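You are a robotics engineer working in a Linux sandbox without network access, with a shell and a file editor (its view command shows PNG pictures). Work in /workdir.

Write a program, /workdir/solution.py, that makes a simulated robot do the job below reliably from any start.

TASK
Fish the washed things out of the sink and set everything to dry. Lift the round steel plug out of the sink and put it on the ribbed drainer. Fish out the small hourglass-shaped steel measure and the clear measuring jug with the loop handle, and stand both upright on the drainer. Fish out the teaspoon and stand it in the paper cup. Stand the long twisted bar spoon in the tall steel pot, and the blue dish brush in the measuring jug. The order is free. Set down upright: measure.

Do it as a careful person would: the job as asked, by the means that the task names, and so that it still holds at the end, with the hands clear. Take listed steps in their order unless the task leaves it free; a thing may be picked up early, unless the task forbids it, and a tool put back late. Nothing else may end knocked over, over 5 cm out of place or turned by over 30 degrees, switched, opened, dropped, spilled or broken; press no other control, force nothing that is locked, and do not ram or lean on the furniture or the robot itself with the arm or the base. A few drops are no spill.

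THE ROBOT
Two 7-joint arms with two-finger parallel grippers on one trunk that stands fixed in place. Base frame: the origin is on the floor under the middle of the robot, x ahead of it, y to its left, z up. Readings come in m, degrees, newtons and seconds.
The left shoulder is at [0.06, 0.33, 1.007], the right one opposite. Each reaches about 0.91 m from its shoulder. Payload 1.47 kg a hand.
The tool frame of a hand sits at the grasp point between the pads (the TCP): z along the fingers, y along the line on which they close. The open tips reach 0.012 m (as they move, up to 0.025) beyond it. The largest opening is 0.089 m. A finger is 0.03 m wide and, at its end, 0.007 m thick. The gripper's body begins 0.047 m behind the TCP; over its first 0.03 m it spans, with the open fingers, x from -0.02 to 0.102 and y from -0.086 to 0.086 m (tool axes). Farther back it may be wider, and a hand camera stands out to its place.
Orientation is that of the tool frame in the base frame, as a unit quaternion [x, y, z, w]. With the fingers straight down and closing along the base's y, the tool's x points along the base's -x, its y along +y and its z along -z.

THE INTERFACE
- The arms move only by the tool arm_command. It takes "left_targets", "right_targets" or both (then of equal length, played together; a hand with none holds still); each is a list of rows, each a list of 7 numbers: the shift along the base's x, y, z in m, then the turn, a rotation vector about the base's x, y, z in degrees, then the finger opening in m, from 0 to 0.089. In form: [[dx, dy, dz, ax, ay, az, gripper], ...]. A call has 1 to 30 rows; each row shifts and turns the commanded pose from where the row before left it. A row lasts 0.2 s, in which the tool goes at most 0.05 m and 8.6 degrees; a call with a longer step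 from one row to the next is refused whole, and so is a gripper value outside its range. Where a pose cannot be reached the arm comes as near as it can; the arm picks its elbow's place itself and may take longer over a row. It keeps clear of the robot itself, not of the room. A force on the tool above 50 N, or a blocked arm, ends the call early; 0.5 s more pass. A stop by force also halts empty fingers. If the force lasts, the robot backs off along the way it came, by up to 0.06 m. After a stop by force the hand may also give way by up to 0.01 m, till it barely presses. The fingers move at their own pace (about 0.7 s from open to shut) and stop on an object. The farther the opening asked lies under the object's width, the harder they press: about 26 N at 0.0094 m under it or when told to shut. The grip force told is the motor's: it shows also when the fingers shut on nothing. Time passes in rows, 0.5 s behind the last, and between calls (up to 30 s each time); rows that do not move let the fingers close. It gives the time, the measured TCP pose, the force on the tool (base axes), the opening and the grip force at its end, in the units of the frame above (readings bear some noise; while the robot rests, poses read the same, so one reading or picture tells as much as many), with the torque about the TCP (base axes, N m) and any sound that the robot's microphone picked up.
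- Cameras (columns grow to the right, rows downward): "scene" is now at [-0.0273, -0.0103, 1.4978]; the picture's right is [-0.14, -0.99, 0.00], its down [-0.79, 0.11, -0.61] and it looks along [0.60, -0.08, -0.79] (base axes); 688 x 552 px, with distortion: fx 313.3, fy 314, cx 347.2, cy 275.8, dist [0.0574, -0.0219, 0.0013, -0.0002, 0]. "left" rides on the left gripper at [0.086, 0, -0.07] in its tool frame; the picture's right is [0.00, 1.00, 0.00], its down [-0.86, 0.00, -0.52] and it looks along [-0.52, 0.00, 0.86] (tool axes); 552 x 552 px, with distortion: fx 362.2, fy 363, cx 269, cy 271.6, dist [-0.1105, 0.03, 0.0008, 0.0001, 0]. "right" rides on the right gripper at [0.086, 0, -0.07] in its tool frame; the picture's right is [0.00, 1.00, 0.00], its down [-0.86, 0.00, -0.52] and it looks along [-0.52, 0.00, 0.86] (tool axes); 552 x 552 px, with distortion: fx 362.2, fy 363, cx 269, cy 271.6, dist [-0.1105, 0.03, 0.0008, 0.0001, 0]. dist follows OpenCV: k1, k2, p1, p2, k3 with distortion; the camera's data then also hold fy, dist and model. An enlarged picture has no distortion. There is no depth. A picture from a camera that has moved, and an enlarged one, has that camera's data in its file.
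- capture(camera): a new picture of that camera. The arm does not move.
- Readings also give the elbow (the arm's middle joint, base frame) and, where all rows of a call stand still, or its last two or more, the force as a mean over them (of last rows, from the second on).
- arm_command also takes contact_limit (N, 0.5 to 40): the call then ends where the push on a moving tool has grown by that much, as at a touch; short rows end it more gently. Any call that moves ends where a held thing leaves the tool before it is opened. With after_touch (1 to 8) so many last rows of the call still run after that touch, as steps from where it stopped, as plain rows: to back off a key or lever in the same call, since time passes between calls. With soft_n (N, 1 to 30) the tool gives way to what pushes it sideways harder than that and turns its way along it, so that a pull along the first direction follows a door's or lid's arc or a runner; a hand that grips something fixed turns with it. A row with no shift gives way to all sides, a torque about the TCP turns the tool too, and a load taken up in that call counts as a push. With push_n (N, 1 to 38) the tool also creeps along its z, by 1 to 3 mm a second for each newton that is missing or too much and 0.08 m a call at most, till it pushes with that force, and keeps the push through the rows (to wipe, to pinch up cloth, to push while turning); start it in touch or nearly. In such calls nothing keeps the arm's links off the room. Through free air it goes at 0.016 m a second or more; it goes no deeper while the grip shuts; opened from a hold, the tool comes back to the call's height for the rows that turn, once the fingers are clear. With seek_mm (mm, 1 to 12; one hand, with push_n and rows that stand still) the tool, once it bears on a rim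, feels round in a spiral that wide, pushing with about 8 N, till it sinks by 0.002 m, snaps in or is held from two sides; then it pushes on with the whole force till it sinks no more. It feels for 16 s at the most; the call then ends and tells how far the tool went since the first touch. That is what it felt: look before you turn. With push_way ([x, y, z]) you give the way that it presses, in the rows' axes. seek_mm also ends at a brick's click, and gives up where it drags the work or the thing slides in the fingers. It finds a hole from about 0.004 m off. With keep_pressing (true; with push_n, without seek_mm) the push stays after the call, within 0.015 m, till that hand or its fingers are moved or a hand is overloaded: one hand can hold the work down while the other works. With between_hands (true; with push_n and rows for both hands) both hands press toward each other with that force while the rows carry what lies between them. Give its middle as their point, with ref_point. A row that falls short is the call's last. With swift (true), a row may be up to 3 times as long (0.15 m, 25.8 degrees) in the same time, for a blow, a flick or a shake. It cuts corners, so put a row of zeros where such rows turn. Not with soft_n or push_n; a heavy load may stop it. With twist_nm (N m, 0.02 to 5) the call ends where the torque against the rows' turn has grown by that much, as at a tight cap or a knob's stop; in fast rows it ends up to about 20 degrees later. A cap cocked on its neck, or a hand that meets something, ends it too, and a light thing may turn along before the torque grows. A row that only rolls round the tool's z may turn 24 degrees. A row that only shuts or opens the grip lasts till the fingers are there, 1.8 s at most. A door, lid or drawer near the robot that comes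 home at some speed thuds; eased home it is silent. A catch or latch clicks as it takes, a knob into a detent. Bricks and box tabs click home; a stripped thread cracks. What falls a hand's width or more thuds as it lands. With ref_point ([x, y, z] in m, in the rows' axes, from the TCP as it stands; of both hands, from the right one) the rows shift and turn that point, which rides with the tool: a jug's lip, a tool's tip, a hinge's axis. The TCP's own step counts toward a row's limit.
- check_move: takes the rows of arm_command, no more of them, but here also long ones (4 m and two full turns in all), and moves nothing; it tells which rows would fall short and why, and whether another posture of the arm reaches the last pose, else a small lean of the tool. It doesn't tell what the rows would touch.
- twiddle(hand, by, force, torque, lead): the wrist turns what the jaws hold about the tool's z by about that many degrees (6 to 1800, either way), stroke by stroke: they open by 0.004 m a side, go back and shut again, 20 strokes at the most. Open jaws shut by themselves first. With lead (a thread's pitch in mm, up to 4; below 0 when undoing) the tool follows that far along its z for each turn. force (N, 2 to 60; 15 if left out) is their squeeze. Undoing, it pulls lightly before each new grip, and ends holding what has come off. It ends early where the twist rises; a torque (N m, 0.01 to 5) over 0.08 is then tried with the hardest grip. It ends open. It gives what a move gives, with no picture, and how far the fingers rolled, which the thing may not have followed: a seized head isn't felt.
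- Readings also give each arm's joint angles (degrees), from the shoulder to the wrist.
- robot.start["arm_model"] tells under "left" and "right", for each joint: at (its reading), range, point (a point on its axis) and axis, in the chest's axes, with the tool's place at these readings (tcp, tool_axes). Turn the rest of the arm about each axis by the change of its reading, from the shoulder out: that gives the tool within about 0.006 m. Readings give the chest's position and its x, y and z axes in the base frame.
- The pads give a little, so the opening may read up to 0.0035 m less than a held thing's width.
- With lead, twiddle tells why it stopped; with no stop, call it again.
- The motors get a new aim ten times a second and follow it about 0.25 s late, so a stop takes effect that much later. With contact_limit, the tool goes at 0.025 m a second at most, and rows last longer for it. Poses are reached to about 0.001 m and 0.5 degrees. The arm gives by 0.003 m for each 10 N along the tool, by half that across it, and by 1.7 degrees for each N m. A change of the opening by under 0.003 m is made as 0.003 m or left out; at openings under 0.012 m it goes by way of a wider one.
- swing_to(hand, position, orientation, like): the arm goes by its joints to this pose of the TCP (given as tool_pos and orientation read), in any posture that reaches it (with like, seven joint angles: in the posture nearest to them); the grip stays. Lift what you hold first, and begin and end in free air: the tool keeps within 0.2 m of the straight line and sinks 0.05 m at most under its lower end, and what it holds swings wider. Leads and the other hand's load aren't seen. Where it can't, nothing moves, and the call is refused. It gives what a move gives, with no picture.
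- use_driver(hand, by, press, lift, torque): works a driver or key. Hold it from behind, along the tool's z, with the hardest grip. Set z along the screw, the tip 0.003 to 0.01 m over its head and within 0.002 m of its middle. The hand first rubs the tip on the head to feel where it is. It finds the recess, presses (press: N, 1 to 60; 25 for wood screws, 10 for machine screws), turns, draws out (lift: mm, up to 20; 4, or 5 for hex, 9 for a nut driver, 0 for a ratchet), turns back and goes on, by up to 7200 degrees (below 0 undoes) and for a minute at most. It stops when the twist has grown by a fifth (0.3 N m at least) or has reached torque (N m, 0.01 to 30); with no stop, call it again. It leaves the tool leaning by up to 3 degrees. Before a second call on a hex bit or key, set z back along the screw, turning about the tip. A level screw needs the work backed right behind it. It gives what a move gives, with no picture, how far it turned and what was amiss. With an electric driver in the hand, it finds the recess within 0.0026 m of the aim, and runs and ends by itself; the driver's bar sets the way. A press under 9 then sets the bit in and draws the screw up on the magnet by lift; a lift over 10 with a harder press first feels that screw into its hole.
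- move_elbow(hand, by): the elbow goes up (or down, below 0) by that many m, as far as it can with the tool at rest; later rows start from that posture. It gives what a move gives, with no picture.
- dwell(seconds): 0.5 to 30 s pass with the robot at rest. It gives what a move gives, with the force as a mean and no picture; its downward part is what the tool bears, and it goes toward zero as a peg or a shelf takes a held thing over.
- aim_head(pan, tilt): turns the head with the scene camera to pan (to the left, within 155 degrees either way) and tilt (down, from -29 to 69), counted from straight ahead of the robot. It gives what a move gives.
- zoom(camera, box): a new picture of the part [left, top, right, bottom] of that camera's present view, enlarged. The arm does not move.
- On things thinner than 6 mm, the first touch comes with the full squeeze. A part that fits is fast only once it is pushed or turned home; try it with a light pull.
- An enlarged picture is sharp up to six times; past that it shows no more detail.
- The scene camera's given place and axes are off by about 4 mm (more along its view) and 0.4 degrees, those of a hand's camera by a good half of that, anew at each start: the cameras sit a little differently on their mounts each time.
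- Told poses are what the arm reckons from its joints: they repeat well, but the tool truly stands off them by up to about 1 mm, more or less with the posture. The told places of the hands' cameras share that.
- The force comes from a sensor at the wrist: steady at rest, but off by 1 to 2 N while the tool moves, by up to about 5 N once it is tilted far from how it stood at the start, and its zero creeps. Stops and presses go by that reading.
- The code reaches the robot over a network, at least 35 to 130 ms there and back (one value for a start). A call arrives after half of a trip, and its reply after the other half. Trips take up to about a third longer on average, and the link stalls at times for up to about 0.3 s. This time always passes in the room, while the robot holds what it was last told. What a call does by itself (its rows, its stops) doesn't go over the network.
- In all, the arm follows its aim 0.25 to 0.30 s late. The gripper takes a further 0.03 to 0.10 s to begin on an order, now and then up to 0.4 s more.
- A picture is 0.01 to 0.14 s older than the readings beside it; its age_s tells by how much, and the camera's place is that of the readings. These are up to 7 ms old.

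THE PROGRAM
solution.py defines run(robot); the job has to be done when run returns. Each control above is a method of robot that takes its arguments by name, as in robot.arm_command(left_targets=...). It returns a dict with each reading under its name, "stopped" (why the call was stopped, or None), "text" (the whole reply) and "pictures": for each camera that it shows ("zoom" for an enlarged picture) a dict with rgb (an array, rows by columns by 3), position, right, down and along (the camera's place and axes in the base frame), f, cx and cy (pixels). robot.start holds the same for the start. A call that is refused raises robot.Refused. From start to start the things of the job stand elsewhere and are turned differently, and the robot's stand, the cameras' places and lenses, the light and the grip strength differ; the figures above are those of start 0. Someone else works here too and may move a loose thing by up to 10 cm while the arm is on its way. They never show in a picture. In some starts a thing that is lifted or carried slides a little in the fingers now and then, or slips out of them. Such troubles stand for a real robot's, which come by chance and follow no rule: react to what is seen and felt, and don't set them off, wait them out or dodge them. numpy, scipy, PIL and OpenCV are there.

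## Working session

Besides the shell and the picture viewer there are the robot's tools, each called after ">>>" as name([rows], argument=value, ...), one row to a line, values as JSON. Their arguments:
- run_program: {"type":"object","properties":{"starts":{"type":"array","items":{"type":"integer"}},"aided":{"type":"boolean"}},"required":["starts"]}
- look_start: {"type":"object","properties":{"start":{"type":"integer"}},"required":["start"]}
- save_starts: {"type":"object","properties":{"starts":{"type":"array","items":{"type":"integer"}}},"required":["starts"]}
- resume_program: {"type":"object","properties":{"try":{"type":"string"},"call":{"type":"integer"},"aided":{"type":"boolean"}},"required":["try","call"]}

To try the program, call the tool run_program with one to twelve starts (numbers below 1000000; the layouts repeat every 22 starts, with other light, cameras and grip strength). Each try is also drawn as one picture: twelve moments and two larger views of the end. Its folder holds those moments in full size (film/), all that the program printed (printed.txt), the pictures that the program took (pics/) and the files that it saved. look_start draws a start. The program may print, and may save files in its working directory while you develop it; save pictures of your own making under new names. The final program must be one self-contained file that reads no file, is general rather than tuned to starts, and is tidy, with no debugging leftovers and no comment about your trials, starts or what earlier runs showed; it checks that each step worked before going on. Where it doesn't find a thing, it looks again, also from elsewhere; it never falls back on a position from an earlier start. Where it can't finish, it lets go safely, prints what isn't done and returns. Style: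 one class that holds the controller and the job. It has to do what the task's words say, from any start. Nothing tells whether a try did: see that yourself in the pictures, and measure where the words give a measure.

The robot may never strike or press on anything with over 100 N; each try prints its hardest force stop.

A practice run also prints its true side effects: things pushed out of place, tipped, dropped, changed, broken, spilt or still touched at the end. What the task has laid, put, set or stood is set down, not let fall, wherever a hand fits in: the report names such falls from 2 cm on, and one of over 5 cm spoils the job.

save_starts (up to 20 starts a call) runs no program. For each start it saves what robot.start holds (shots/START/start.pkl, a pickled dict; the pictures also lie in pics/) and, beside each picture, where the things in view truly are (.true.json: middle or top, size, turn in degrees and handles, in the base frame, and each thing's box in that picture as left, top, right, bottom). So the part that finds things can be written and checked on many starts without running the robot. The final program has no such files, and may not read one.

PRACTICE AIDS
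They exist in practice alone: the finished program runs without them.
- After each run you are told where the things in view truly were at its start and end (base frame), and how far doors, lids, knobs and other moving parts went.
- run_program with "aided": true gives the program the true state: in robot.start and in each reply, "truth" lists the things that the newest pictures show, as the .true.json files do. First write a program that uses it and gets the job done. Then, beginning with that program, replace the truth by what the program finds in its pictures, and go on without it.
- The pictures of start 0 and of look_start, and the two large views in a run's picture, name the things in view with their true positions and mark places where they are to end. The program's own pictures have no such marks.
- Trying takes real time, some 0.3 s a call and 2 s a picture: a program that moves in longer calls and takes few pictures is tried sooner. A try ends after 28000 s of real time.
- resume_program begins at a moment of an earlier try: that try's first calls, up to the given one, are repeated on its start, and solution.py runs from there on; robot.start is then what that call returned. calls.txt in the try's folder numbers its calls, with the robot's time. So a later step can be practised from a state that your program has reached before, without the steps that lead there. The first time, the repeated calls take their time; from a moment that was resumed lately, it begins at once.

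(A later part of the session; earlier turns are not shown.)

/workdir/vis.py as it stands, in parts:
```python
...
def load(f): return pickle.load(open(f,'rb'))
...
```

```bash
cd /workdir; cat $(ls -d runs/*/ | tail -1)printed.txt
```

```text
== jug left True 1.5 t 25.9 real 75
    touch False [-0.5  1.1  0.5] [0.0, -0.1, 0.0] 0.2
    width 0.0064 22.9 [-0.2, -0.2, -0.1]
    lifted jug err(tool mm) [1. 0. 0.] tilt 1 exp 0 z [0.667, 0.814] w 0.0064 t 42.5
    above jug err(tool mm) [2. 1. 0.] tilt 1 exp 0 z [0.955, 1.102] w 0.0064 t 52.4
    above2 jug err(tool mm) [2. 1. 0.] tilt 1 exp 0 z [0.954, 1.102] w 0.0064 t 57.2
    put touch True [-0.4  0.2 -0.3] [-0.2, -0.1, -0.1]
    down jug err(tool mm) [3. 1. 0.] tilt 1 exp 0 z [0.894, 1.041] w 0.0064 t 67.8
    out jug err(tool mm) [2. 2. 1.] tilt 0 exp 0 z [0.895, 1.04] w 0.0212 t 71.5
== measure left True 0.2 t 71.5 real 199
    touch False [-0.2  0.5  1. ] [-0.3, -0.4, -0.2] -0.4
    width 0.0437 23.1 [-0.3, -0.4, -0.1]
    lifted measure err(tool mm) [-0.  0.  0.] tilt 0 exp 0 z [0.667, 0.756] w 0.0437 t 91.2
    above measure err(tool mm) [-0. -1. -1.] tilt 0 exp 0 z [0.954, 1.042] w 0.0437 t 99.7
    above2 measure err(tool mm) [-1. -1.  0.] tilt 0 exp 0 z [0.954, 1.043] w 0.0437 t 103.8
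    put touch True [ 0.7  0.2 -0.1] [-0.5, -0.2, 1.1]
    down measure err(tool mm) [-1. -1. -0.] tilt 0 exp 0 z [0.895, 0.983] w 0.0437 t 114.1
    out measure err(tool mm) [-1. -1. -0.] tilt 0 exp 0 z [0.895, 0.983] w 0.06 t 117.6
== plug left True 2.0 t 117.6 real 315
    touch False [-0.4  0.7 -0.8] [-0.3, -0.3, 0.1] 0.1
    width 0.0207 23.2 [0.0, 0.1, 0.5]
    lifted plug err(tool mm) [ 1. -1. -0.] tilt 0 exp 0 z [0.667, 0.695] w 0.0207 t 134.8
    above plug err(tool mm) [-0. -0.  1.] tilt 0 exp 0 z [0.954, 0.981] w 0.0207 t 142.6
    above2 plug err(tool mm) [ 1. -0. -0.] tilt 0 exp 0 z [0.955, 0.982] w 0.0207 t 147.0
    put touch True [ 0.1 -0.7 -0.1] [0.1, -0.2, 0.6]
    down plug err(tool mm) [ 1. -0. -1.] tilt 0 exp 0 z [0.895, 0.922] w 0.0207 t 157.4
    out plug err(tool mm) [ 1. -0.  0.] tilt 0 exp 0 z [0.895, 0.922] w 0.0352 t 160.9
== teaspoon right True 2.9 t 160.9 real 425
    touch True [-0.9 -0.1  0.3] [0.2, 0.1, 0.4] 0.1
    width 0.0085 22.9 [-0.4, 0.3, 1.1]
    lifted teaspoon err(tool mm) [-1.  1. -0.] tilt 4 exp 0 z [0.665, 0.682] w 0.0085 t 182.3
    above teaspoon err(tool mm) [-1.  1.  0.] tilt 68 exp 68 z [1.04, 1.175] w 0.0085 t 191.1
    above2 teaspoon err(tool mm) [-0.  0.  0.] tilt 68 exp 68 z [1.04, 1.175] w 0.0085 t 195.4
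    put touch False [-0.1  0.1 -0.3] [0.5, 0.5, 1.5]
    down teaspoon err(tool mm) [-0.  0.  0.] tilt 69 exp 69 z [0.897, 1.032] w 0.0085 t 207.5
    out teaspoon err(tool mm) [-3. -0.  2.] tilt 63 exp 69 z [0.895, 1.027] w 0.0255 t 212.2
== brush left True 0.4 t 212.2 real 546
    touch False [-0.1 -0.6 -0.1] [-0.3, -0.5, 0.0] 0.1
    width 0.0253 22.9 [-0.4, -0.6, 0.2]
    lifted brush err(tool mm) [ 0.  1. -0.] tilt 6 exp 0 z [0.942, 0.986] w 0.0253 t 229.5
    above brush err(tool mm) [ 1.  2. -0.] tilt 66 exp 66 z [1.074, 1.321] w 0.0253 t 236.4
    above2 brush err(tool mm) [ 0.  2. -0.] tilt 66 exp 66 z [1.074, 1.321] w 0.0253 t 241.9
    put touch True [-0.5  0.3 -3.8] [-0.5, -0.1, -0.3]
    down brush err(tool mm) [1. 1. 0.] tilt 66 exp 66 z [0.895, 1.142] w 0.0253 t 258.6
!!  out brush err(tool mm) [1. 2. 7.] tilt 63 exp 66 z [0.895, 1.138] w 0.04 t 262.1
== bar spoon right True 0.1 t 262.1 real 666
    touch True [ 0.5 -0.3  0.2] [-0.2, 0.6, 0.7] 0.3
    width 0.0044 21.1 [0.0, 0.4, 0.4]
    lifted bar spoon err(tool mm) [0. 1. 0.] tilt 0 exp 0 z [0.944, 0.952] w 0.0044 t 283.6
    above bar spoon err(tool mm) [1. 1. 0.] tilt 74 exp 74 z [1.056, 1.333] w 0.0039 t 290.1
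    above2 bar spoon err(tool mm) [ 0.  1. -0.] tilt 74 exp 74 z [1.056, 1.332] w 0.0039 t 294.3
    put touch True [ 0.3  0.  -2.3] [0.1, 0.5, -0.2]
    down bar spoon err(tool mm) [ 0. -0. -0.] tilt 74 exp 74 z [0.895, 1.169] w 0.0039 t 307.5
!!  out bar spoon err(tool mm) [1. 4. 6.] tilt 70 exp 74 z [0.893, 1.159] w 0.0228 t 311.2
end 328.8 real 837
    teaspoon [0.548, 0.282, 0.961] 63 [0.895, 1.027] [0.544, 0.274, 0.951]
    bar spoon [0.482, 0.142, 1.026] 70 [0.893, 1.159] [0.513, 0.124, 0.96]
    brush [0.442, 0.478, 1.016] 63 [0.895, 1.138] [0.443, 0.455, 0.967]
```

```bash
cd /workdir
(for i in $(seq 1 12); do sleep 20; top -bn1 | head -12 | tail -6; done > /tmp/top.txt 2>&1 &)
```

```text
(no output)
```

>>> run_program(starts=[3,7,18,11,8,13], aided=true)

```text
start 3: the program ran to its end; ended at 198 s after 166 calls; force stops 0; side effects: dish brush is still touched; picture: runs/011_start3/film.png
truly, at the start (base frame, m): plug middle [0.666, -0.131, 0.63], turned 94.0 degrees; steel sink drainer top [0.681, 0.37, 0.895], turned -90.0 degrees; spirit measure middle [0.754, -0.044, 0.661], turned 43.0 degrees; bar spoon middle [0.439, 0.349, 0.899], turned -92.0 degrees; spoon pot top [0.755, 0.186, 0.899], turned -78.0 degrees; teaspoon middle [0.673, 0.047, 0.624], turned 16.0 degrees; paper cup top [0.754, 0.348, 0.9], turned -175.0 degrees; measuring jug middle [0.829, -0.313, 0.69], turned -95.0 degrees; dish brush middle [0.78, 0.495, 0.915], turned 5.0 degrees; jug top [0.831, -0.298, 0.621], turned -95.0 degrees
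truly, at the end (base frame, m): plug middle [0.553, 0.421, 0.908], turned 108.0 degrees; steel sink drainer top [0.681, 0.37, 0.895], turned -90.0 degrees; spirit measure middle [0.556, 0.544, 0.939], turned 53.0 degrees; bar spoon middle [0.439, 0.349, 0.899], turned -92.0 degrees; teaspoon middle [0.673, 0.047, 0.624], turned 16.0 degrees; paper cup top [0.754, 0.348, 0.9], turned -175.0 degrees; measuring jug middle [0.589, 0.259, 0.967], turned -42.0 degrees; dish brush middle [0.339, 0.526, 1.298], turned 35.0 degrees; jug top [0.578, 0.268, 0.899], turned -42.0 degrees
truly, parts that move: steel sink cold tap head turns from 0 (shut) to 85 (open) degrees: 0 at the start, 0 to 0 on the way, 0 at the end; spray bottle trigger turns from 0 (shut) to 20 (open) degrees: -0 at the start, -0 to -0 on the way, -0 at the end; steel sink hot tap head turns from 0 (shut) to 85 (open) degrees: 0 at the start, 0 to 0 on the way, 0 at the end
== jug right True 3.7 t 29.4 real 72
    touch False [-0.2 -0.  -0.8] [0.3, 0.9, 0.3] 0.1
    width 0.0077 28.0 [0.6, 1.2, -0.1]
    lifted jug err(tool mm) [3. 1. 2.] tilt 1 exp 0 z [0.666, 0.813] w 0.0077 t 47.5
!!  above jug err(tool mm) [ 7.  1. 14.] tilt 6 exp 0 z [0.938, 1.104] w 0.0056 t 57.0
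!!  above2 jug err(tool mm) [ 7.  1. 13.] tilt 6 exp 0 z [0.937, 1.103] w 0.0056 t 59.4
    put touch True [-0.  -1.1 11.7] [0.2, 0.6, 0.1]
!!  down jug err(tool mm) [ 8.  0. 14.] tilt 6 exp 1 z [0.89, 1.056] w 0.0056 t 66.3
!!  out jug err(tool mm) [ 9.  2. 22.] tilt 0 exp 1 z [0.895, 1.04] w 0.0206 t 70.0
== measure left True 2.7 t 70.0 real 159
    touch False [ 0.   0.8 -0.8] [0.5, 0.0, -0.6] 0.4
    width 0.0423 28.0 [0.2, 0.2, -0.4]
    lifted measure err(tool mm) [ 1. -1. -0.] tilt 1 exp 0 z [0.667, 0.755] w 0.0423 t 93.1
    above measure err(tool mm) [ 0. -1. -0.] tilt 1 exp 0 z [0.955, 1.044] w 0.0413 t 102.7
    above2 measure err(tool mm) [-0. -1. -0.] tilt 1 exp 0 z [0.954, 1.043] w 0.0413 t 109.4
    put touch True [-0.2 -0.3  0.3] [0.9, -0.2, 0.1]
    down measure err(tool mm) [-1. -0.  0.] tilt 1 exp 0 z [0.895, 0.984] w 0.0413 t 119.7
    out measure err(tool mm) [-0.  1.  0.] tilt 0 exp 0 z [0.895, 0.983] w 0.0605 t 123.2
== plug left True 3.9 t 123.2 real 266
    touch False [ 0.9 -0.1  0.3] [0.1, -0.2, -0.5] -0.5
    width 0.0206 27.8 [-0.3, -0.4, 0.0]
    lifted plug err(tool mm) [-1. -1.  0.] tilt 0 exp 0 z [0.667, 0.694] w 0.0206 t 138.7
    above plug err(tool mm) [-2. -1. -1.] tilt 1 exp 0 z [0.955, 0.984] w 0.0199 t 146.9
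    above2 plug err(tool mm) [-3. -1. -1.] tilt 1 exp 0 z [0.955, 0.984] w 0.0199 t 152.0
    put touch True [-0.  -0.7 -0.1] [0.6, 0.0, -0.2]
    down plug err(tool mm) [-3. -1. -1.] tilt 0 exp 0 z [0.895, 0.922] w 0.0199 t 163.8
    out plug err(tool mm) [-3. -1. -0.] tilt 0 exp 0 z [0.895, 0.922] w 0.0357 t 167.5
== brush left True 0.2 t 167.5 real 363
    touch False [-1.5 -0.3 -1.2] [0.1, -0.1, -0.4] -0.7
    width 0.0248 27.7 [-0.3, -0.2, -0.5]
    lifted brush err(tool mm) [ 1. -1. -1.] tilt 1 exp 0 z [0.944, 0.985] w 0.0248 t 180.7
!! SETBACK brush the left arm will not swing there t 180.7 [0.708 0.489 0.975] w 0.0248 None taken
end 197.5 real 443
    teaspoon [0.673, 0.047, 0.624] 0 [0.617, 0.631] [0.754, 0.348, 0.951]
    bar spoon [0.439, 0.349, 0.899] 0 [0.895, 0.902] [0.755, 0.186, 0.96]
    brush [0.339, 0.526, 1.298] 15 [1.246, 1.351] [0.589, 0.259, 0.967]

start 7: the program ran to its end; ended at 372 s after 282 calls; force stops 0; side effects: none; picture: runs/011_start7/film.png
truly, at the start (base frame, m): plug middle [0.528, -0.191, 0.63], turned -124.0 degrees; steel sink drainer top [0.531, 0.32, 0.895], turned -90.0 degrees; spirit measure middle [0.381, 0.023, 0.661], turned 73.0 degrees; bar spoon middle [0.31, 0.25, 0.899], turned 90.0 degrees; teaspoon middle [0.331, -0.222, 0.624], turned -128.0 degrees; paper cup top [0.572, 0.196, 0.9], turned -27.0 degrees; measuring jug middle [0.627, -0.349, 0.689], turned -159.0 degrees; dish brush middle [0.599, 0.452, 0.915], turned 100.0 degrees; jug top [0.641, -0.344, 0.621], turned -159.0 degrees; steel pot middle [0.41, 0.197, 0.96], turned 149.0 degrees; paper cup middle [0.572, 0.196, 0.951], turned -27.0 degrees
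truly, at the end (base frame, m): plug middle [0.481, 0.37, 0.908], turned -90.0 degrees; steel sink drainer top [0.531, 0.32, 0.895], turned -90.0 degrees; spirit measure middle [0.43, 0.47, 0.939], turned 150.0 degrees; bar spoon middle [0.383, 0.219, 1.026], turned -33.0 degrees; teaspoon middle [0.579, 0.21, 0.964], turned -120.0 degrees; paper cup top [0.572, 0.196, 0.9], turned -27.0 degrees; measuring jug middle [0.689, 0.257, 0.967], turned 60.0 degrees; dish brush middle [0.695, 0.277, 1.011], turned -119.0 degrees; jug top [0.681, 0.245, 0.899], turned 60.0 degrees
truly, parts that move: steel sink cold tap head turns from 0 (shut) to 85 (open) degrees: 0 at the start, 0 to 0 on the way, 0 at the end; spray bottle trigger turns from 0 (shut) to 20 (open) degrees: -0 at the start, -0 to -0 on the way, -0 at the end; steel sink hot tap head turns from 0 (shut) to 85 (open) degrees: 0 at the start, 0 to 0 on the way, 0 at the end
75 exp 74 z [1.054, 1.332] w 0.004 t 192.9
    above2 bar spoon err(tool mm) [-1.  2.  0.] tilt 75 exp 74 z [1.056, 1.333] w 0.004 t 196.8
    put touch True [ 0.4  0.8 -5.3] [-0.4, 0.3, 1.0]
    down bar spoon err(tool mm) [-1. -2. -0.] tilt 74 exp 74 z [0.894, 1.167] w 0.004 t 211.6
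    out bar spoon err(tool mm) [-2.  2.  4.] tilt 68 exp 74 z [0.893, 1.158] w 0.0228 t 215.3
== jug right False 7.2 t 215.3 real 477
    touch False [-0.1  0.1  0.4] [0.0, 0.2, -0.4] -0.4
    width 0.0059 27.4 [0.1, 0.0, -0.4]
    lifted jug err(tool mm) [2. 2. 0.] tilt 0 exp 0 z [0.666, 0.812] w 0.0059 t 236.9
    above jug err(tool mm) [ 1.  2. -0.] tilt 0 exp 0 z [0.677, 0.822] w 0.0059 t 240.4
    above2 jug err(tool mm) [0. 2. 1.] tilt 0 exp 0 z [0.676, 0.822] w 0.0059 t 245.3
    put touch True [-0.  -0.1  2.6] [-0.2, 0.5, -0.6]
    down jug err(tool mm) [2. 1. 2.] tilt 0 exp 0 z [0.617, 0.762] w 0.0056 t 256.1
    out jug err(tool mm) [2. 1. 3.] tilt 0 exp 0 z [0.617, 0.762] w 0.0208 t 259.4
== jug left True 4.3 t 259.4 real 575
    touch False [ 0.3 -0.  -0.1] [-0.3, -0.1, 0.6] 0.4
    width 0.0059 27.4 [-0.5, -0.1, 0.6]
    lifted jug err(tool mm) [-0.  1.  0.] tilt 0 exp 0 z [0.666, 0.813] w 0.0059 t 280.5
    above jug err(tool mm) [0. 1. 0.] tilt 1 exp 0 z [0.954, 1.102] w 0.0059 t 289.4
    above2 jug err(tool mm) [0. 1. 0.] tilt 1 exp 0 z [0.954, 1.101] w 0.0059 t 294.9
    put touch True [-0.   0.2 -0.2] [0.1, -0.5, -0.6]
    down jug err(tool mm) [ 0.  1. -0.] tilt 0 exp 0 z [0.895, 1.04] w 0.0059 t 304.4
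    out jug err(tool mm) [0. 1. 1.] tilt 0 exp 0 z [0.895, 1.04] w 0.0208 t 307.7
== brush left True 0.6 t 307.7 real 700
    touch False [-0.1  0.9 -0.3] [-0.5, -0.5, 0.2] 0.5
    width 0.0248 28.2 [-0.5, -0.6, 0.3]
    lifted brush err(tool mm) [0. 0. 0.] tilt 2 exp 0 z [0.944, 0.985] w 0.0248 t 319.8
    above brush err(tool mm) [ 1.  1. -2.] tilt 104 exp 105 z [1.064, 1.32] w 0.0248 t 325.0
    above2 brush err(tool mm) [-1. -1. -0.] tilt 104 exp 105 z [1.065, 1.321] w 0.0248 t 329.9
    put touch True [-1.   0.1 -5.1] [-1.0, 0.2, 1.1]
    down brush err(tool mm) [-0. -0.  0.] tilt 104 exp 105 z [0.885, 1.141] w 0.0248 t 344.8
!!  out brush err(tool mm) [-2.  3. -7.] tilt 110 exp 105 z [0.885, 1.137] w 0.0399 t 348.1
end 371.2 real 843
    teaspoon [0.579, 0.21, 0.964] 68 [0.896, 1.032] [0.572, 0.196, 0.951]
    bar spoon [0.383, 0.219, 1.026] 68 [0.893, 1.158] [0.413, 0.199, 0.96]
    brush [0.695, 0.277, 1.011] 110 [0.885, 1.137] [0.689, 0.257, 0.967]

start 18: the program ran to its end; ended at 403 s after 286 calls; force stops 0; side effects: jug tipped; picture: runs/011_start18/film.png
truly, at the start (base frame, m): plug middle [0.554, -0.285, 0.63], turned -71.0 degrees; steel sink drainer top [0.531, 0.22, 0.895], turned -90.0 degrees; spirit measure middle [0.439, -0.312, 0.661], turned 51.0 degrees; bar spoon middle [0.379, 0.143, 0.899], turned 136.0 degrees; spoon pot top [0.603, 0.038, 0.899], turned -155.0 degrees; teaspoon middle [0.388, -0.086, 0.624], turned -5.0 degrees; paper cup top [0.402, 0.366, 0.9], turned 152.0 degrees; measuring jug middle [0.486, -0.48, 0.689], turned -18.0 degrees; dish brush middle [0.569, 0.248, 0.915], turned 72.0 degrees; jug top [0.472, -0.476, 0.621], turned -18.0 degrees; paper cup middle [0.402, 0.366,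 0.951], turned 152.0 degrees; steel pot middle [0.603, 0.038, 0.96], turned -155.0 degrees; steel sink hot tap head middle [0.796, -0.213, 1.073], turned to 0.0 degrees (shut 0.0, open 85.0)
truly, at the end (base frame, m): plug middle [0.356, 0.069, 0.908], turned -30.0 degrees; steel sink drainer top [0.531, 0.22, 0.895], turned -90.0 degrees; spirit measure middle [0.705, 0.195, 0.939], turned 150.0 degrees; bar spoon middle [0.634, 0.02, 1.025], turned 150.0 degrees; teaspoon middle [0.389, -0.078, 0.624], turned -10.0 degrees; paper cup top [0.402, 0.366, 0.9], turned 152.0 degrees; measuring jug middle [0.443, 0.199, 0.943], turned 121.0 degrees; dish brush middle [0.396, 0.153, 0.918], turned 30.0 degrees; jug top [0.509, 0.221, 0.945], turned 121.0 degrees; paper cup middle [0.402, 0.366, 0.951], turned 152.0 degrees
truly, parts that move: steel sink hot tap head turns from 0 (shut) to 85 (open) degrees: 0 at the start, 0 to 0 on the way, 0 at the end; steel sink cold tap head turns from 0 (shut) to 85 (open) degrees: 0 at the start, 0 to 0 on the way, 0 at the end; spray bottle trigger turns from 0 (shut) to 20 (open) degrees: -0 at the start, -0 to -0 on the way, -0 at the end
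4, 0.137, 0.918] 30.0 12 tools [array([ 0.386, -0.149,  0.718]), array([ 0.283, -0.485,  1.327])]
!! MOVED jug seen at close teaspoon 282.5 [0.419, 0.18, 0.943] 125.0 86 -> [0.431, 0.189, 0.943] 123.0 86 tools [array([ 0.383, -0.117,  0.674]), array([ 0.283, -0.485,  1.327])]
!! MOVED brush seen at close teaspoon 282.5 [0.374, 0.137, 0.918] 30.0 12 -> [0.385, 0.145, 0.918] 30.0 11 tools [array([ 0.383, -0.117,  0.674]), array([ 0.283, -0.485,  1.327])]
    touch True [-0.1 -1.2  6.2] [0.5, 0.1, 1.2] -0.2
    width 0.0 22.4 [0.3, -0.4, 0.2]
!! MOVED jug seen at lifted teaspoon 289.9 [0.431, 0.189, 0.943] 123.0 86 -> [0.443, 0.199, 0.943] 121.0 86 tools [array([ 0.383, -0.097,  0.699]), array([ 0.283, -0.485,  1.327])]
!! MOVED brush seen at lifted teaspoon 289.9 [0.385, 0.145, 0.918] 30.0 11 -> [0.396, 0.153, 0.918] 30.0 11 tools [array([ 0.383, -0.097,  0.699]), array([ 0.283, -0.485,  1.327])]
!!  lifted teaspoon err(tool mm) [ 3. 26. 42.] tilt 13 exp 0 z [0.614, 0.635] w 0.0 t 289.9
!!  above teaspoon err(tool mm) [-228.  562.   44.] tilt 13 exp 0 z [0.614, 0.635] w 0.0 t 299.5
!!  above2 teaspoon err(tool mm) [-228.  562.   45.] tilt 13 exp 0 z [0.614, 0.635] w 0.0 t 306.7
!!  above teaspoon err(tool mm) [-228.  562.   45.] tilt 13 exp 0 z [0.614, 0.635] w 0.0 t 312.3
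!!  above2 teaspoon err(tool mm) [-228.  562.   45.] tilt 13 exp 0 z [0.614, 0.635] w 0.0 t 317.0
    put touch False [ 0.3  0.8 -8.9] [0.3, -0.7, 1.0]
!!  down teaspoon err(tool mm) [-232.  524.  -19.] tilt 13 exp 0 z [0.614, 0.635] w 0.0 t 329.0
!!  out teaspoon err(tool mm) [-232.  524.  -19.] tilt 13 exp 0 z [0.614, 0.635] w 0.0258 t 333.9
== teaspoon right False 16.9 t 333.9 real 768
    touch True [-0.2  0.2  6.6] [0.0, 1.4, 0.6] 0.3
    width 0.0 22.8 [0.1, 1.4, 0.1]
!!  lifted teaspoon err(tool mm) [12. 22. 40.] tilt 13 exp 0 z [0.614, 0.635] w 0.0 t 362.4
!!  above teaspoon err(tool mm) [199.  68. -30.] tilt 13 exp 0 z [0.614, 0.635] w 0.0 t 368.5
    no second view
    put touch False [ 0.6  0.2 -8.8] [1.8, 1.2, 0.7]
!!  down teaspoon err(tool mm) [184.  28. -84.] tilt 13 exp 0 z [0.614, 0.635] w 0.0 t 376.2
!!  out teaspoon err(tool mm) [184.  28. -84.] tilt 13 exp 0 z [0.614, 0.635] w 0.0258 t 380.3
== teaspoon None True inf t 380.3 real 893
end 402.2 real 960
    teaspoon [0.389, -0.078, 0.624] 13 [0.614, 0.635] [0.402, 0.366, 0.951]
    bar spoon [0.634, 0.02, 1.025] 61 [0.896, 1.154] [0.603, 0.038, 0.96]
    brush [0.396, 0.153, 0.918] 11 [0.89, 0.947] [0.443, 0.199, 0.943]

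start 11: the program ran to its end; ended at 98 s after 88 calls; force stops 0; side effects: sink drain1 plug tipped; sink drain1 plug is still touched; picture: runs/011_start11/film.png
truly, at the start (base frame, m): plug middle [0.68, -0.146, 0.63], turned 64.0 degrees; steel sink drainer top [0.681, 0.37, 0.895], turned -90.0 degrees; spirit measure middle [0.625, 0.04, 0.661], turned -146.0 degrees; bar spoon middle [0.46, 0.3, 0.899], turned 90.0 degrees; spoon pot top [0.634, 0.182, 0.899], turned 1.0 degrees; teaspoon middle [0.563, -0.185, 0.624], turned 86.0 degrees; paper cup top [0.533, 0.247, 0.9], turned -90.0 degrees; measuring jug middle [0.673, -0.339, 0.689], turned -178.0 degrees; dish brush middle [0.726, 0.41, 0.915], turned -60.0 degrees; jug top [0.688, -0.338, 0.621], turned -178.0 degrees; paper cup middle [0.533, 0.247, 0.951], turned -90.0 degrees; steel pot middle [0.634, 0.182, 0.96], turned 1.0 degrees
truly, at the end (base frame, m): plug middle [0.299, 0.497, 1.308], turned -52.0 degrees; steel sink drainer top [0.681, 0.37, 0.895], turned -90.0 degrees; spirit measure middle [0.529, 0.544, 0.939], turned -47.0 degrees; bar spoon middle [0.46, 0.3, 0.899], turned 90.0 degrees; teaspoon middle [0.563, -0.185, 0.624], turned 86.0 degrees; measuring jug middle [0.673, -0.339, 0.689], turned -178.0 degrees; dish brush middle [0.726, 0.41, 0.915], turned -60.0 degrees; jug top [0.688, -0.338, 0.621], turned -178.0 degrees
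truly, parts that move: steel sink cold tap head turns from 0 (shut) to 85 (open) degrees: 0 at the start, 0 to 0 on the way, 0 at the end; spray bottle trigger turns from 0 (shut) to 20 (open) degrees: -0 at the start, -0 to -0 on the way, -0 at the end; steel sink hot tap head turns from 0 (shut) to 85 (open) degrees: 0 at the start, 0 to 0 on the way, 0 at the end
== measure left True 1.0 t 28.4 real 67
    touch False [-0.1 -0.1  0.4] [0.5, -0.2, 0.6] -0.4
    width 0.0435 28.2 [0.2, -0.1, 0.2]
!!  lifted measure err(tool mm) [2. 0. 9.] tilt 1 exp 0 z [0.657, 0.746] w 0.0435 t 46.6
!!  above measure err(tool mm) [2. 1. 9.] tilt 2 exp 0 z [0.944, 1.034] w 0.042 t 52.6
!!  above2 measure err(tool mm) [ 2.  1. 10.] tilt 2 exp 0 z [0.944, 1.034] w 0.042 t 57.2
    put touch True [-0.1  1.2 10. ] [0.3, 0.0, 0.3]
!!  down measure err(tool mm) [2. 0. 9.] tilt 2 exp 0 z [0.895, 0.984] w 0.042 t 66.1
!!  out measure err(tool mm) [-0.  1. 10.] tilt 0 exp 0 z [0.895, 0.983] w 0.06 t 69.8
== plug left True 5.0 t 69.8 real 145
    touch False [-0.3 -0.   0.5] [0.1, -0.1, 0.3] 0.2
    width 0.0209 28.0 [-0.1, -0.4, 0.6]
    lifted plug err(tool mm) [-0. -0. -1.] tilt 0 exp 0 z [0.667, 0.694] w 0.0209 t 88.0
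!! SETBACK plug the left arm will not swing there t 92.5 [ 0.721 -0.164  1.172] w 0.0209 None 02, -0.01, -0.01]
right_grip_width: 0.0887
right_grasp_force: 0.0
right_joint angles: [-34.5, -30.0, -0.2, 84.8, 0.0, 110.2, 0.3]
right_elbow: [-0.0229, -0.2731, 1.2869]
chest position: [0.0001, 0.0, 1.0071]
chest axes: [[1.0, 0.0, 0.0], [0.0, 1.0, 0.0], [0.0, 0.0, 1.0]]
head pan, tilt: [11.4, 47.0]
no vantage drainer 0
no vantage drainer 1
end 97.2 real 202
    teaspoon [0.563, -0.185, 0.624] 0 [0.617, 0.631] [0.533, 0.247, 0.951]
    bar spoon [0.46, 0.3, 0.899] 0 [0.895, 0.902] [0.634, 0.182, 0.96]
    brush [0.726, 0.41, 0.915] 0 [0.895, 0.934] [0.673, -0.339, 0.689]

start 8: the program ran to its end; ended at 140 s after 131 calls; force stops 0; side effects: dish brush is still touched; picture: runs/011_start8/film.png
truly, at the start (base frame, m): plug middle [0.654, -0.199, 0.63], turned 20.0 degrees; spirit measure middle [0.61, -0.062, 0.661], turned -67.0 degrees; bar spoon middle [0.517, 0.141, 0.899], turned 7.0 degrees; spoon pot top [0.746, 0.125, 0.899], turned -69.0 degrees; teaspoon middle [0.487, -0.2, 0.624], turned 40.0 degrees; paper cup top [0.603, 0.315, 0.9], turned 157.0 degrees; measuring jug middle [0.485, -0.367, 0.689], turned -167.0 degrees; dish brush middle [0.45, 0.359, 0.915], turned -98.0 degrees; jug top [0.499, -0.364, 0.621], turned -167.0 degrees
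truly, at the end (base frame, m): plug middle [0.654, -0.199, 0.63], turned 20.0 degrees; steel sink drainer top [0.631, 0.32, 0.895], turned -90.0 degrees; spirit measure middle [0.606, 0.497, 0.939], turned 170.0 degrees; bar spoon middle [0.517, 0.141, 0.899], turned 7.0 degrees; spoon pot top [0.746, 0.125, 0.899], turned -69.0 degrees; teaspoon middle [0.487, -0.2, 0.624], turned 40.0 degrees; paper cup top [0.603, 0.315, 0.9], turned 157.0 degrees; measuring jug middle [0.805, 0.43, 0.967], turned -67.0 degrees; dish brush middle [0.222, 0.443, 1.3], turned -145.0 degrees
truly, parts that move: steel sink cold tap head turns from 0 (shut) to 85 (open) degrees: 0 at the start, 0 to 0 on the way, 0 at the end; spray bottle trigger turns from 0 (shut) to 20 (open) degrees: -0 at the start, -0 to -0 on the way, -0 at the end; steel sink hot tap head turns from 0 (shut) to 85 (open) degrees: 0 at the start, 0 to 0 on the way, 0 at the end
sink assumed
== jug left True 1.4 t 25.0 real 68
    touch False [-0.1 -0.4 -0.7] [-0.1, -0.1, 0.0] -0.1
    width 0.0079 28.1 [-0.1, 0.2, -0.2]
    lifted jug err(tool mm) [3. 0. 2.] tilt 1 exp 1 z [0.666, 0.814] w 0.0079 t 40.2
!!  above jug err(tool mm) [ 5.  0. 17.] tilt 5 exp 0 z [0.936, 1.097] w 0.0064 t 47.4
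!!  above2 jug err(tool mm) [ 4. -3. 19.] tilt 5 exp 0 z [0.933, 1.094] w 0.0059 t 51.3
    put touch True [-0.2 -0.1 17.3] [-0.1, -0.3, 0.3]
!!  down jug err(tool mm) [ 4. -3. 19.] tilt 5 exp 0 z [0.892, 1.052] w 0.0059 t 57.9
!!  out jug err(tool mm) [ 3. -1. 24.] tilt 0 exp 0 z [0.895, 1.04] w 0.0209 t 62.2
== measure left True 0.7 t 62.2 real 151
    touch False [ 0.5 -0.5  0.2] [0.1, 0.1, 0.4] 0.5
    width 0.0436 28.0 [0.0, 0.1, 0.2]
    lifted measure err(tool mm) [ 0.  0. -0.] tilt 0 exp 0 z [0.667, 0.755] w 0.0436 t 79.4
    above measure err(tool mm) [-2. -0. -0.] tilt 1 exp 0 z [0.954, 1.043] w 0.0425 t 89.2
    above2 measure err(tool mm) [-2. -0. -1.] tilt 1 exp 0 z [0.955, 1.044] w 0.0425 t 93.9
    put touch True [ 0.1  0.3 -0. ] [0.2, 0.1, 0.6]
    down measure err(tool mm) [-2. -0. -1.] tilt 1 exp 0 z [0.895, 0.984] w 0.0425 t 105.2
    out measure err(tool mm) [-1. -1. -0.] tilt 0 exp 0 z [0.895, 0.983] w 0.0601 t 108.5
== brush left True 0.4 t 108.5 real 248
    touch False [-0.2 -0.6  0. ] [-0.1, 0.3, 0.3] 0.3
    width 0.0249 27.6 [0.0, 0.5, 0.3]
    lifted brush err(tool mm) [-0.  1. -0.] tilt 0 exp 0 z [0.945, 0.985] w 0.0249 t 124.9
!! SETBACK brush the left arm will not swing there t 127.5 [0.46  0.565 1.294] w 0.0249 None 2, 0.01, -0.01]
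right_grip_width: 0.0889
right_grasp_force: 0.1
right_joint angles: [-33.9, -30.2, -0.4, 85.3, -0.5, 109.7, 0.2]
right_elbow: [-0.0249, -0.273, 1.2869]
chest position: [0.0001, 0.0001, 1.0071]
chest axes: [[1.0, 0.0, 0.0], [0.0, 1.0, 0.0], [0.0, 0.0, 1.0]]
head pan, tilt: [7.0, 55.6]
end 140.1 real 327
    teaspoon [0.487, -0.2, 0.624] 0 [0.617, 0.631] [0.603, 0.315, 0.951]
    bar spoon [0.517, 0.141, 0.899] 0 [0.895, 0.902] [0.746, 0.125, 0.96]
    brush [0.222, 0.443, 1.3] 15 [1.248, 1.351] [0.805, 0.43, 0.967]

start 13: the program ran to its end; ended at 207 s after 165 calls; force stops 0; side effects: dish brush is still touched; picture: runs/011_start13/film.png
truly, at the start (base frame, m): plug middle [0.486, -0.303, 0.63], turned 90.0 degrees; steel sink drainer top [0.481, 0.22, 0.895], turned -90.0 degrees; spirit measure middle [0.38, -0.201, 0.661], turned 6.0 degrees; bar spoon middle [0.297, 0.186, 0.899], turned 113.0 degrees; teaspoon middle [0.292, -0.393, 0.624], turned 66.0 degrees; paper cup top [0.497, 0.22, 0.9], turned 82.0 degrees; measuring jug middle [0.478, -0.461, 0.689], turned -66.0 degrees; dish brush middle [0.401, 0.386, 0.915], turned 5.0 degrees; jug top [0.472, -0.448, 0.621], turned -66.0 degrees; steel pot middle [0.506, 0.075, 0.96], turned 77.0 degrees; paper cup middle [0.497, 0.22, 0.951], turned 82.0 degrees; steel sink hot tap head middle [0.746, -0.213, 1.073], turned to 0.0 degrees (shut 0.0, open 85.0)
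truly, at the end (base frame, m): plug middle [0.357, 0.246, 0.908], turned 150.0 degrees; steel sink drainer top [0.481, 0.22, 0.895], turned -90.0 degrees; spirit measure middle [0.657, 0.37, 0.939], turned 1.0 degrees; bar spoon middle [0.297, 0.186, 0.899], turned 113.0 degrees; teaspoon middle [0.292, -0.393, 0.624], turned 66.0 degrees; paper cup top [0.497, 0.22, 0.9], turned 82.0 degrees; measuring jug middle [0.641, 0.134, 0.967], turned 62.0 degrees; dish brush middle [0.243, -0.459, 1.285], turned 144.0 degrees; jug top [0.634, 0.121, 0.899], turned 62.0 degrees
truly, parts that move: steel sink hot tap head turns from 0 (shut) to 85 (open) degrees: 0 at the start, 0 to 0 on the way, 0 at the end; steel sink cold tap head turns from 0 (shut) to 85 (open) degrees: 0 at the start, 0 to 0 on the way, 0 at the end; spray bottle trigger turns from 0 (shut) to 20 (open) degrees: -0 at the start, -0 to -0 on the way, -0 at the end
== jug right True 3.7 t 25.8 real 68
    touch False [0.3 0.8 0.1] [0.4, -0.2, -0.3] 0.1
    width 0.0065 27.6 [0.3, 0.2, -0.2]
    lifted jug err(tool mm) [3. 1. 0.] tilt 1 exp 0 z [0.667, 0.815] w 0.0065 t 41.8
    above jug err(tool mm) [2. 2. 1.] tilt 1 exp 0 z [0.955, 1.102] w 0.0065 t 52.6
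    above2 jug err(tool mm) [3. 1. 0.] tilt 1 exp 0 z [0.954, 1.101] w 0.0065 t 56.4
    put touch True [-0.2 -0.4  0.1] [0.5, 0.7, 0.4]
    down jug err(tool mm) [2. 1. 0.] tilt 1 exp 0 z [0.895, 1.042] w 0.0065 t 66.1
    out jug err(tool mm) [2. 2. 2.] tilt 0 exp 0 z [0.895, 1.04] w 0.0208 t 69.5
== measure left True 0.1 t 69.5 real 169
    touch False [-0.1  0.4 -1.2] [0.3, -0.1, 0.1] 0.2
    width 0.0425 28.1 [0.3, 0.0, 0.2]
    lifted measure err(tool mm) [ 0. -1.  0.] tilt 0 exp 0 z [0.666, 0.754] w 0.0425 t 93.5
    above measure err(tool mm) [ 0. -1. -1.] tilt 1 exp 0 z [0.955, 1.044] w 0.0425 t 100.1
    above2 measure err(tool mm) [-0. -1. -0.] tilt 1 exp 0 z [0.956, 1.044] w 0.0425 t 106.8
    put touch True [ 0.1 -0.6 -0. ] [0.3, 0.0, 0.4]
    down measure err(tool mm) [ 1. -1.  0.] tilt 1 exp 0 z [0.895, 0.983] w 0.0425 t 117.7
    out measure err(tool mm) [-0. -1.  0.] tilt 0 exp 0 z [0.895, 0.983] w 0.0601 t 121.7
== plug right True 3.6 t 121.7 real 276
    touch False [-0.8  0.3 -0.6] [-0.3, 0.3, -0.1] 0.0
    width 0.0208 27.6 [-0.3, 0.5, -0.1]
    lifted plug err(tool mm) [1. 0. 0.] tilt 0 exp 0 z [0.667, 0.694] w 0.0208 t 142.2
    above plug err(tool mm) [ 0. -0.  0.] tilt 0 exp 0 z [0.955, 0.982] w 0.0208 t 153.7
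    above2 plug err(tool mm) [ 0. -0.  1.] tilt 0 exp 0 z [0.955, 0.982] w 0.0208 t 159.0
    put touch True [0.3 0.8 0.4] [0.4, 0.7, 0.5]
    down plug err(tool mm) [ 1.  1. -0.] tilt 0 exp 0 z [0.895, 0.922] w 0.0208 t 169.1
    out plug err(tool mm) [1. 1. 1.] tilt 0 exp 0 z [0.895, 0.922] w 0.0363 t 172.5
== brush right True 1.2 t 172.5 real 385
    touch False [ 0.2  0.2 -0.1] [0.2, 0.7, 0.3] 0.3
    width 0.0257 27.9 [0.3, 0.8, 0.4]
    lifted brush err(tool mm) [ 0. -0. -1.] tilt 1 exp 0 z [0.944, 0.984] w 0.0257 t 186.8
!! SETBACK brush the right arm will not swing there t 186.8 [0.337 0.376 0.977] w 0.0257 None taken
end 206.5 real 476
    teaspoon [0.292, -0.393, 0.624] 0 [0.617, 0.631] [0.497, 0.22, 0.951]
    bar spoon [0.297, 0.186, 0.899] 0 [0.895, 0.902] [0.506, 0.075, 0.96]
    brush [0.243, -0.459, 1.285] 32 [1.201, 1.368] [0.641, 0.134, 0.967]
```

```bash
cd /workdir; tail -14 /tmp/top.txt; for d in $(ls -d runs/*/ | tail -6); do echo "#### $d"; grep -E '^(==|!!|end|   now|    no|no |look|sink|Trace)' $d/printed.txt | cut -c1-330; done
```

```text
    2 root      20   0       0      0      0 S   0.0   0.0   0:00.00 kthreadd
    3 root      20   0       0      0      0 S   0.0   0.0   0:00.00 pool_work+
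  PID USER      PR  NI    VIRT    RES    SHR S  %CPU  %MEM     TIME+ COMMAND
   15 root      20   0       0      0      0 I   5.0   0.0   0:00.84 rcu_preem+
 2098 agent     20   0   20324  16624   8760 S   5.0   0.4   0:00.29 python3.13
    1 root      10 -10   71568  18132  10072 S   0.0   0.4   0:16.79 process_a+
    2 root      20   0       0      0      0 S   0.0   0.0   0:00.00 kthreadd
    3 root      20   0       0      0      0 S   0.0   0.0   0:00.00 pool_work+
  PID USER      PR  NI    VIRT    RES    SHR S  %CPU  %MEM     TIME+ COMMAND
 2101 agent     20   0  418992 110128  49248 R  94.1   2.7   0:04.18 python3.13
 2122 agent     20   0  411584 102200  48904 R  24.8   2.5   0:01.46 python3.13
    1 root      10 -10   71476  18048  10072 S   5.0   0.4   0:16.95 process_a+
 1991 root      20   0       0      0      0 I   5.0   0.0   0:00.04 kworker/1+
    2 root      20   0       0      0      0 S   0.0   0.0   0:00.00 kthreadd
#### runs/011_start11/
== measure left True 1.0 t 28.4 real 67
!!  lifted measure err(tool mm) [2. 0. 9.] tilt 1 exp 0 z [0.657, 0.746] w 0.0435 t 46.6
!!  above measure err(tool mm) [2. 1. 9.] tilt 2 exp 0 z [0.944, 1.034] w 0.042 t 52.6
!!  above2 measure err(tool mm) [ 2.  1. 10.] tilt 2 exp 0 z [0.944, 1.034] w 0.042 t 57.2
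!!  down measure err(tool mm) [2. 0. 9.] tilt 2 exp 0 z [0.895, 0.984] w 0.042 t 66.1
!!  out measure err(tool mm) [-0.  1. 10.] tilt 0 exp 0 z [0.895, 0.983] w 0.06 t 69.8
== plug left True 5.0 t 69.8 real 145
!! SETBACK plug the left arm will not swing there t 92.5 [ 0.721 -0.164  1.172] w 0.0209 None 02, -0.01, -0.01]
no vantage drainer 0
no vantage drainer 1
end 97.2 real 202
#### runs/011_start13/
== jug right True 3.7 t 25.8 real 68
== measure left True 0.1 t 69.5 real 169
== plug right True 3.6 t 121.7 real 276
== brush right True 1.2 t 172.5 real 385
!! SETBACK brush the right arm will not swing there t 186.8 [0.337 0.376 0.977] w 0.0257 None taken
end 206.5 real 476
#### runs/011_start18/
== measure left True 0.3 t 28.1 real 59
== plug right True 2.6 t 72.2 real 151
== bar spoon right True 1.6 t 124.1 real 258
    no second view
!!  out bar spoon err(tool mm) [-5. -1.  5.] tilt 61 exp 67 z [0.896, 1.154] w 0.0228 t 162.4
== jug right True 2.5 t 162.4 real 340
== brush left True 0.4 t 209.8 real 452
!! MOVED jug seen at above brush own 237.4 [0.374, 0.208, 0.967] 120.0 0 -> [0.368, 0.195, 0.967] 121.0 0 tools [array([0.409, 0.242, 1.273]), array([ 0.283, -0.485,  1.327])]
    no second view
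    no second view
!!  out brush err(tool mm) [-1.  1.  7.] tilt 63 exp 66 z [0.896, 1.136] w 0.0395 t 262.3
== teaspoon left False 16.0 t 262.3 real 574
!! MOVED jug seen at pre teaspoon 280.4 [0.368, 0.195, 0.967] 121.0 0 -> [0.419, 0.18, 0.943] 125.0 86 tools [array([ 0.386, -0.149,  0.718]), array([ 0.283, -0.485,  1.327])]
!! MOVED brush seen at pre teaspoon 280.4 [0.359, 0.155, 1.016] 60.0 63 -> [0.374, 0.137, 0.918] 30.0 12 tools [array([ 0.386, -0.149,  0.718]), array([ 0.283, -0.485,  1.327])]
!! MOVED jug seen at close teaspoon 282.5 [0.419, 0.18, 0.943] 125.0 86 -> [0.431, 0.189, 0.943] 123.0 86 tools [array([ 0.383, -0.117,  0.674]), array([ 0.283, -0.485,  1.327])]
!! MOVED brush seen at close teaspoon 282.5 [0.374, 0.137, 0.918] 30.0 12 -> [0.385, 0.145, 0.918] 30.0 11 tools [array([ 0.383, -0.117,  0.674]), array([ 0.283, -0.485,  1.327])]
!! MOVED jug seen at lifted teaspoon 289.9 [0.431, 0.189, 0.943] 123.0 86 -> [0.443, 0.199, 0.943] 121.0 86 tools [array([ 0.383, -0.097,  0.699]), array([ 0.283, -0.485,  1.327])]
!! MOVED brush seen at lifted teaspoon 289.9 [0.385, 0.145, 0.918] 30.0 11 -> [0.396, 0.153, 0.918] 30.0 11 tools [array([ 0.383, -0.097,  0.699]), array([ 0.283, -0.485,  1.327])]
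!!  lifted teaspoon err(tool mm) [ 3. 26. 42.] tilt 13 exp 0 z [0.614, 0.635] w 0.0 t 289.9
!!  above teaspoon err(tool mm) [-228.  562.   44.] tilt 13 exp 0 z [0.614, 0.635] w 0.0 t 299.5
!!  above2 teaspoon err(tool mm) [-228.  562.   45.] tilt 13 exp 0 z [0.614, 0.635] w 0.0 t 306.7
!!  above teaspoon err(tool mm) [-228.  562.   45.] tilt 13 exp 0 z [0.614, 0.635] w 0.0 t 312.3
!!  above2 teaspoon err(tool mm) [-228.  562.   45.] tilt 13 exp 0 z [0.614, 0.635] w 0.0 t 317.0
!!  down teaspoon err(tool mm) [-232.  524.  -19.] tilt 13 exp 0 z [0.614, 0.635] w 0.0 t 329.0
!!  out teaspoon err(tool mm) [-232.  524.  -19.] tilt 13 exp 0 z [0.614, 0.635] w 0.0258 t 333.9
== teaspoon right False 16.9 t 333.9 real 768
!!  lifted teaspoon err(tool mm) [12. 22. 40.] tilt 13 exp 0 z [0.614, 0.635] w 0.0 t 362.4
!!  above teaspoon err(tool mm) [199.  68. -30.] tilt 13 exp 0 z [0.614, 0.635] w 0.0 t 368.5
    no second view
!!  down teaspoon err(tool mm) [184.  28. -84.] tilt 13 exp 0 z [0.614, 0.635] w 0.0 t 376.2
!!  out teaspoon err(tool mm) [184.  28. -84.] tilt 13 exp 0 z [0.614, 0.635] w 0.0258 t 380.3
== teaspoon None True inf t 380.3 real 893
end 402.2 real 960
#### runs/011_start3/
== jug right True 3.7 t 29.4 real 72
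!!  above jug err(tool mm) [ 7.  1. 14.] tilt 6 exp 0 z [0.938, 1.104] w 0.0056 t 57.0
!!  above2 jug err(tool mm) [ 7.  1. 13.] tilt 6 exp 0 z [0.937, 1.103] w 0.0056 t 59.4
!!  down jug err(tool mm) [ 8.  0. 14.] tilt 6 exp 1 z [0.89, 1.056] w 0.0056 t 66.3
!!  out jug err(tool mm) [ 9.  2. 22.] tilt 0 exp 1 z [0.895, 1.04] w 0.0206 t 70.0
== measure left True 2.7 t 70.0 real 159
== plug left True 3.9 t 123.2 real 266
== brush left True 0.2 t 167.5 real 363
!! SETBACK brush the left arm will not swing there t 180.7 [0.708 0.489 0.975] w 0.0248 None taken
end 197.5 real 443
#### runs/011_start7/
== measure left True 3.8 t 24.6 real 67
== plug left True 1.0 t 66.8 real 154
== teaspoon right True 2.2 t 111.1 real 248
== bar spoon right True 0.9 t 168.4 real 365
== jug right False 7.2 t 215.3 real 477
== jug left True 4.3 t 259.4 real 575
== brush left True 0.6 t 307.7 real 700
!!  out brush err(tool mm) [-2.  3. -7.] tilt 110 exp 105 z [0.885, 1.137] w 0.0399 t 348.1
end 371.2 real 843
#### runs/011_start8/
sink assumed
== jug left True 1.4 t 25.0 real 68
!!  above jug err(tool mm) [ 5.  0. 17.] tilt 5 exp 0 z [0.936, 1.097] w 0.0064 t 47.4
!!  above2 jug err(tool mm) [ 4. -3. 19.] tilt 5 exp 0 z [0.933, 1.094] w 0.0059 t 51.3
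!!  down jug err(tool mm) [ 4. -3. 19.] tilt 5 exp 0 z [0.892, 1.052] w 0.0059 t 57.9
!!  out jug err(tool mm) [ 3. -1. 24.] tilt 0 exp 0 z [0.895, 1.04] w 0.0209 t 62.2
== measure left True 0.7 t 62.2 real 151
== brush left True 0.4 t 108.5 real 248
!! SETBACK brush the left arm will not swing there t 127.5 [0.46  0.565 1.294] w 0.0249 None 2, 0.01, -0.01]
end 140.1 real 327
```

```bash
cd /workdir; grep -n -i -E 'refus|no way' runs/011_start{3,11,8,13}/calls.txt | head; sed -n '185,215p' runs/011_start18/calls.txt | tr '\n' ';'; ls runs/011_start18/film; python - <<'EOF'
import pickle,numpy as np
I=pickle.load(open('runs/011_start18/index.pkl','rb'))
for d in I:
    if 'brush' in d['tag'] or 'pre teaspoon'==d['tag']: print(d['n'],d['tag'],d['state']['time_s'],d['state']['left_joint angles'],d['state']['left_tool_pos'])
EOF
```

```text
185 255.7 s arm_command;186 258.6 s arm_command;187 258.7 s zoom;188 260.0 s arm_command;189 262.3 s arm_command;190 262.4 s capture;191 262.6 s zoom;192 273.1 s arm_command;193 275.8 s swing_to;194 278.5 s swing_to;195 280.4 s swing_to;196 280.6 s capture;197 280.7 s zoom;198 280.9 s zoom;199 282.5 s arm_command;200 282.7 s capture;201 284.8 s arm_command;202 286.5 s arm_command;203 288.0 s arm_command;204 289.9 s arm_command;205 290.0 s capture;206 293.0 s swing_to;207 294.5 s swing_to;208 296.5 s swing_to;209 297.8 s swing_to;210 299.5 s swing_to;211 299.6 s capture;212 299.7 s zoom;213 302.5 s arm_command;214 304.6 s swing_to;215 306.7 s swing_to;00_0s.png
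01_19s.png
02_39s.png
03_62s.png
04_88s.png
05_113s.png
06_137s.png
07_172s.png
08_218s.png
09_273s.png
10_345s.png
11_403s.png
67 pre brush 223.2 [14.6, 6.1, 0.9, 102.0, 4.3, 71.8, -93.9] [0.5466, 0.179, 1.0133]
68 pre brush zoom 223.2 [14.6, 6.1, 0.9, 102.0, 4.3, 71.8, -93.9] [0.5466, 0.179, 1.0133]
69 pre brush head 223.2 [14.6, 6.1, 0.9, 102.0, 4.3, 71.8, -93.9] [0.5466, 0.179, 1.0133]
70 close brush 225.1 [14.9, 8.1, 1.4, 108.7, 3.9, 63.4, -93.4] [0.5453, 0.1743, 0.9583]
71 lifted brush 231.0 [14.6, 7.7, 1.8, 106.6, 4.2, 66.2, -93.3] [0.5445, 0.1724, 0.9731]
72 above brush own 237.4 [47.4, -18.9, 6.1, 110.4, -66.0, 111.0, 99.8] [0.4088, 0.2422, 1.2727]
73 above brush head 237.4 [47.4, -18.9, 6.1, 110.4, -66.0, 111.0, 99.8] [0.4088, 0.2422, 1.2727]
74 above brush own 247.2 [-1.3, -10.8, -4.2, 102.1, 64.8, 122.8, -104.7] [0.3487, 0.1351, 1.273]
75 above brush head 247.2 [-1.3, -10.8, -4.2, 102.1, 64.8, 122.8, -104.7] [0.3487, 0.1351, 1.273]
76 down brush head 258.6 [-0.8, -9.0, -3.1, 124.9, 54.9, 108.5, -127.8] [0.3507, 0.1379, 1.0959]
77 out brush own 262.3 [-4.2, -2.6, -7.8, 111.8, 52.2, 118.6, -126.8] [0.3838, 0.195, 1.1344]
78 out brush head 262.3 [-4.2, -2.6, -7.8, 111.8, 52.2, 118.6, -126.8] [0.3838, 0.195, 1.1344]
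79 pre teaspoon 280.4 [48.8, 77.4, 36.9, 41.7, -46.7, 102.6, 71.0] [0.3855, -0.1487, 0.7184]
93 pre teaspoon 353.6 [-34.6, -29.9, -0.1, 85.1, -0.3, 109.9, 0.2] [0.2841, 0.4864, 1.3275]
```

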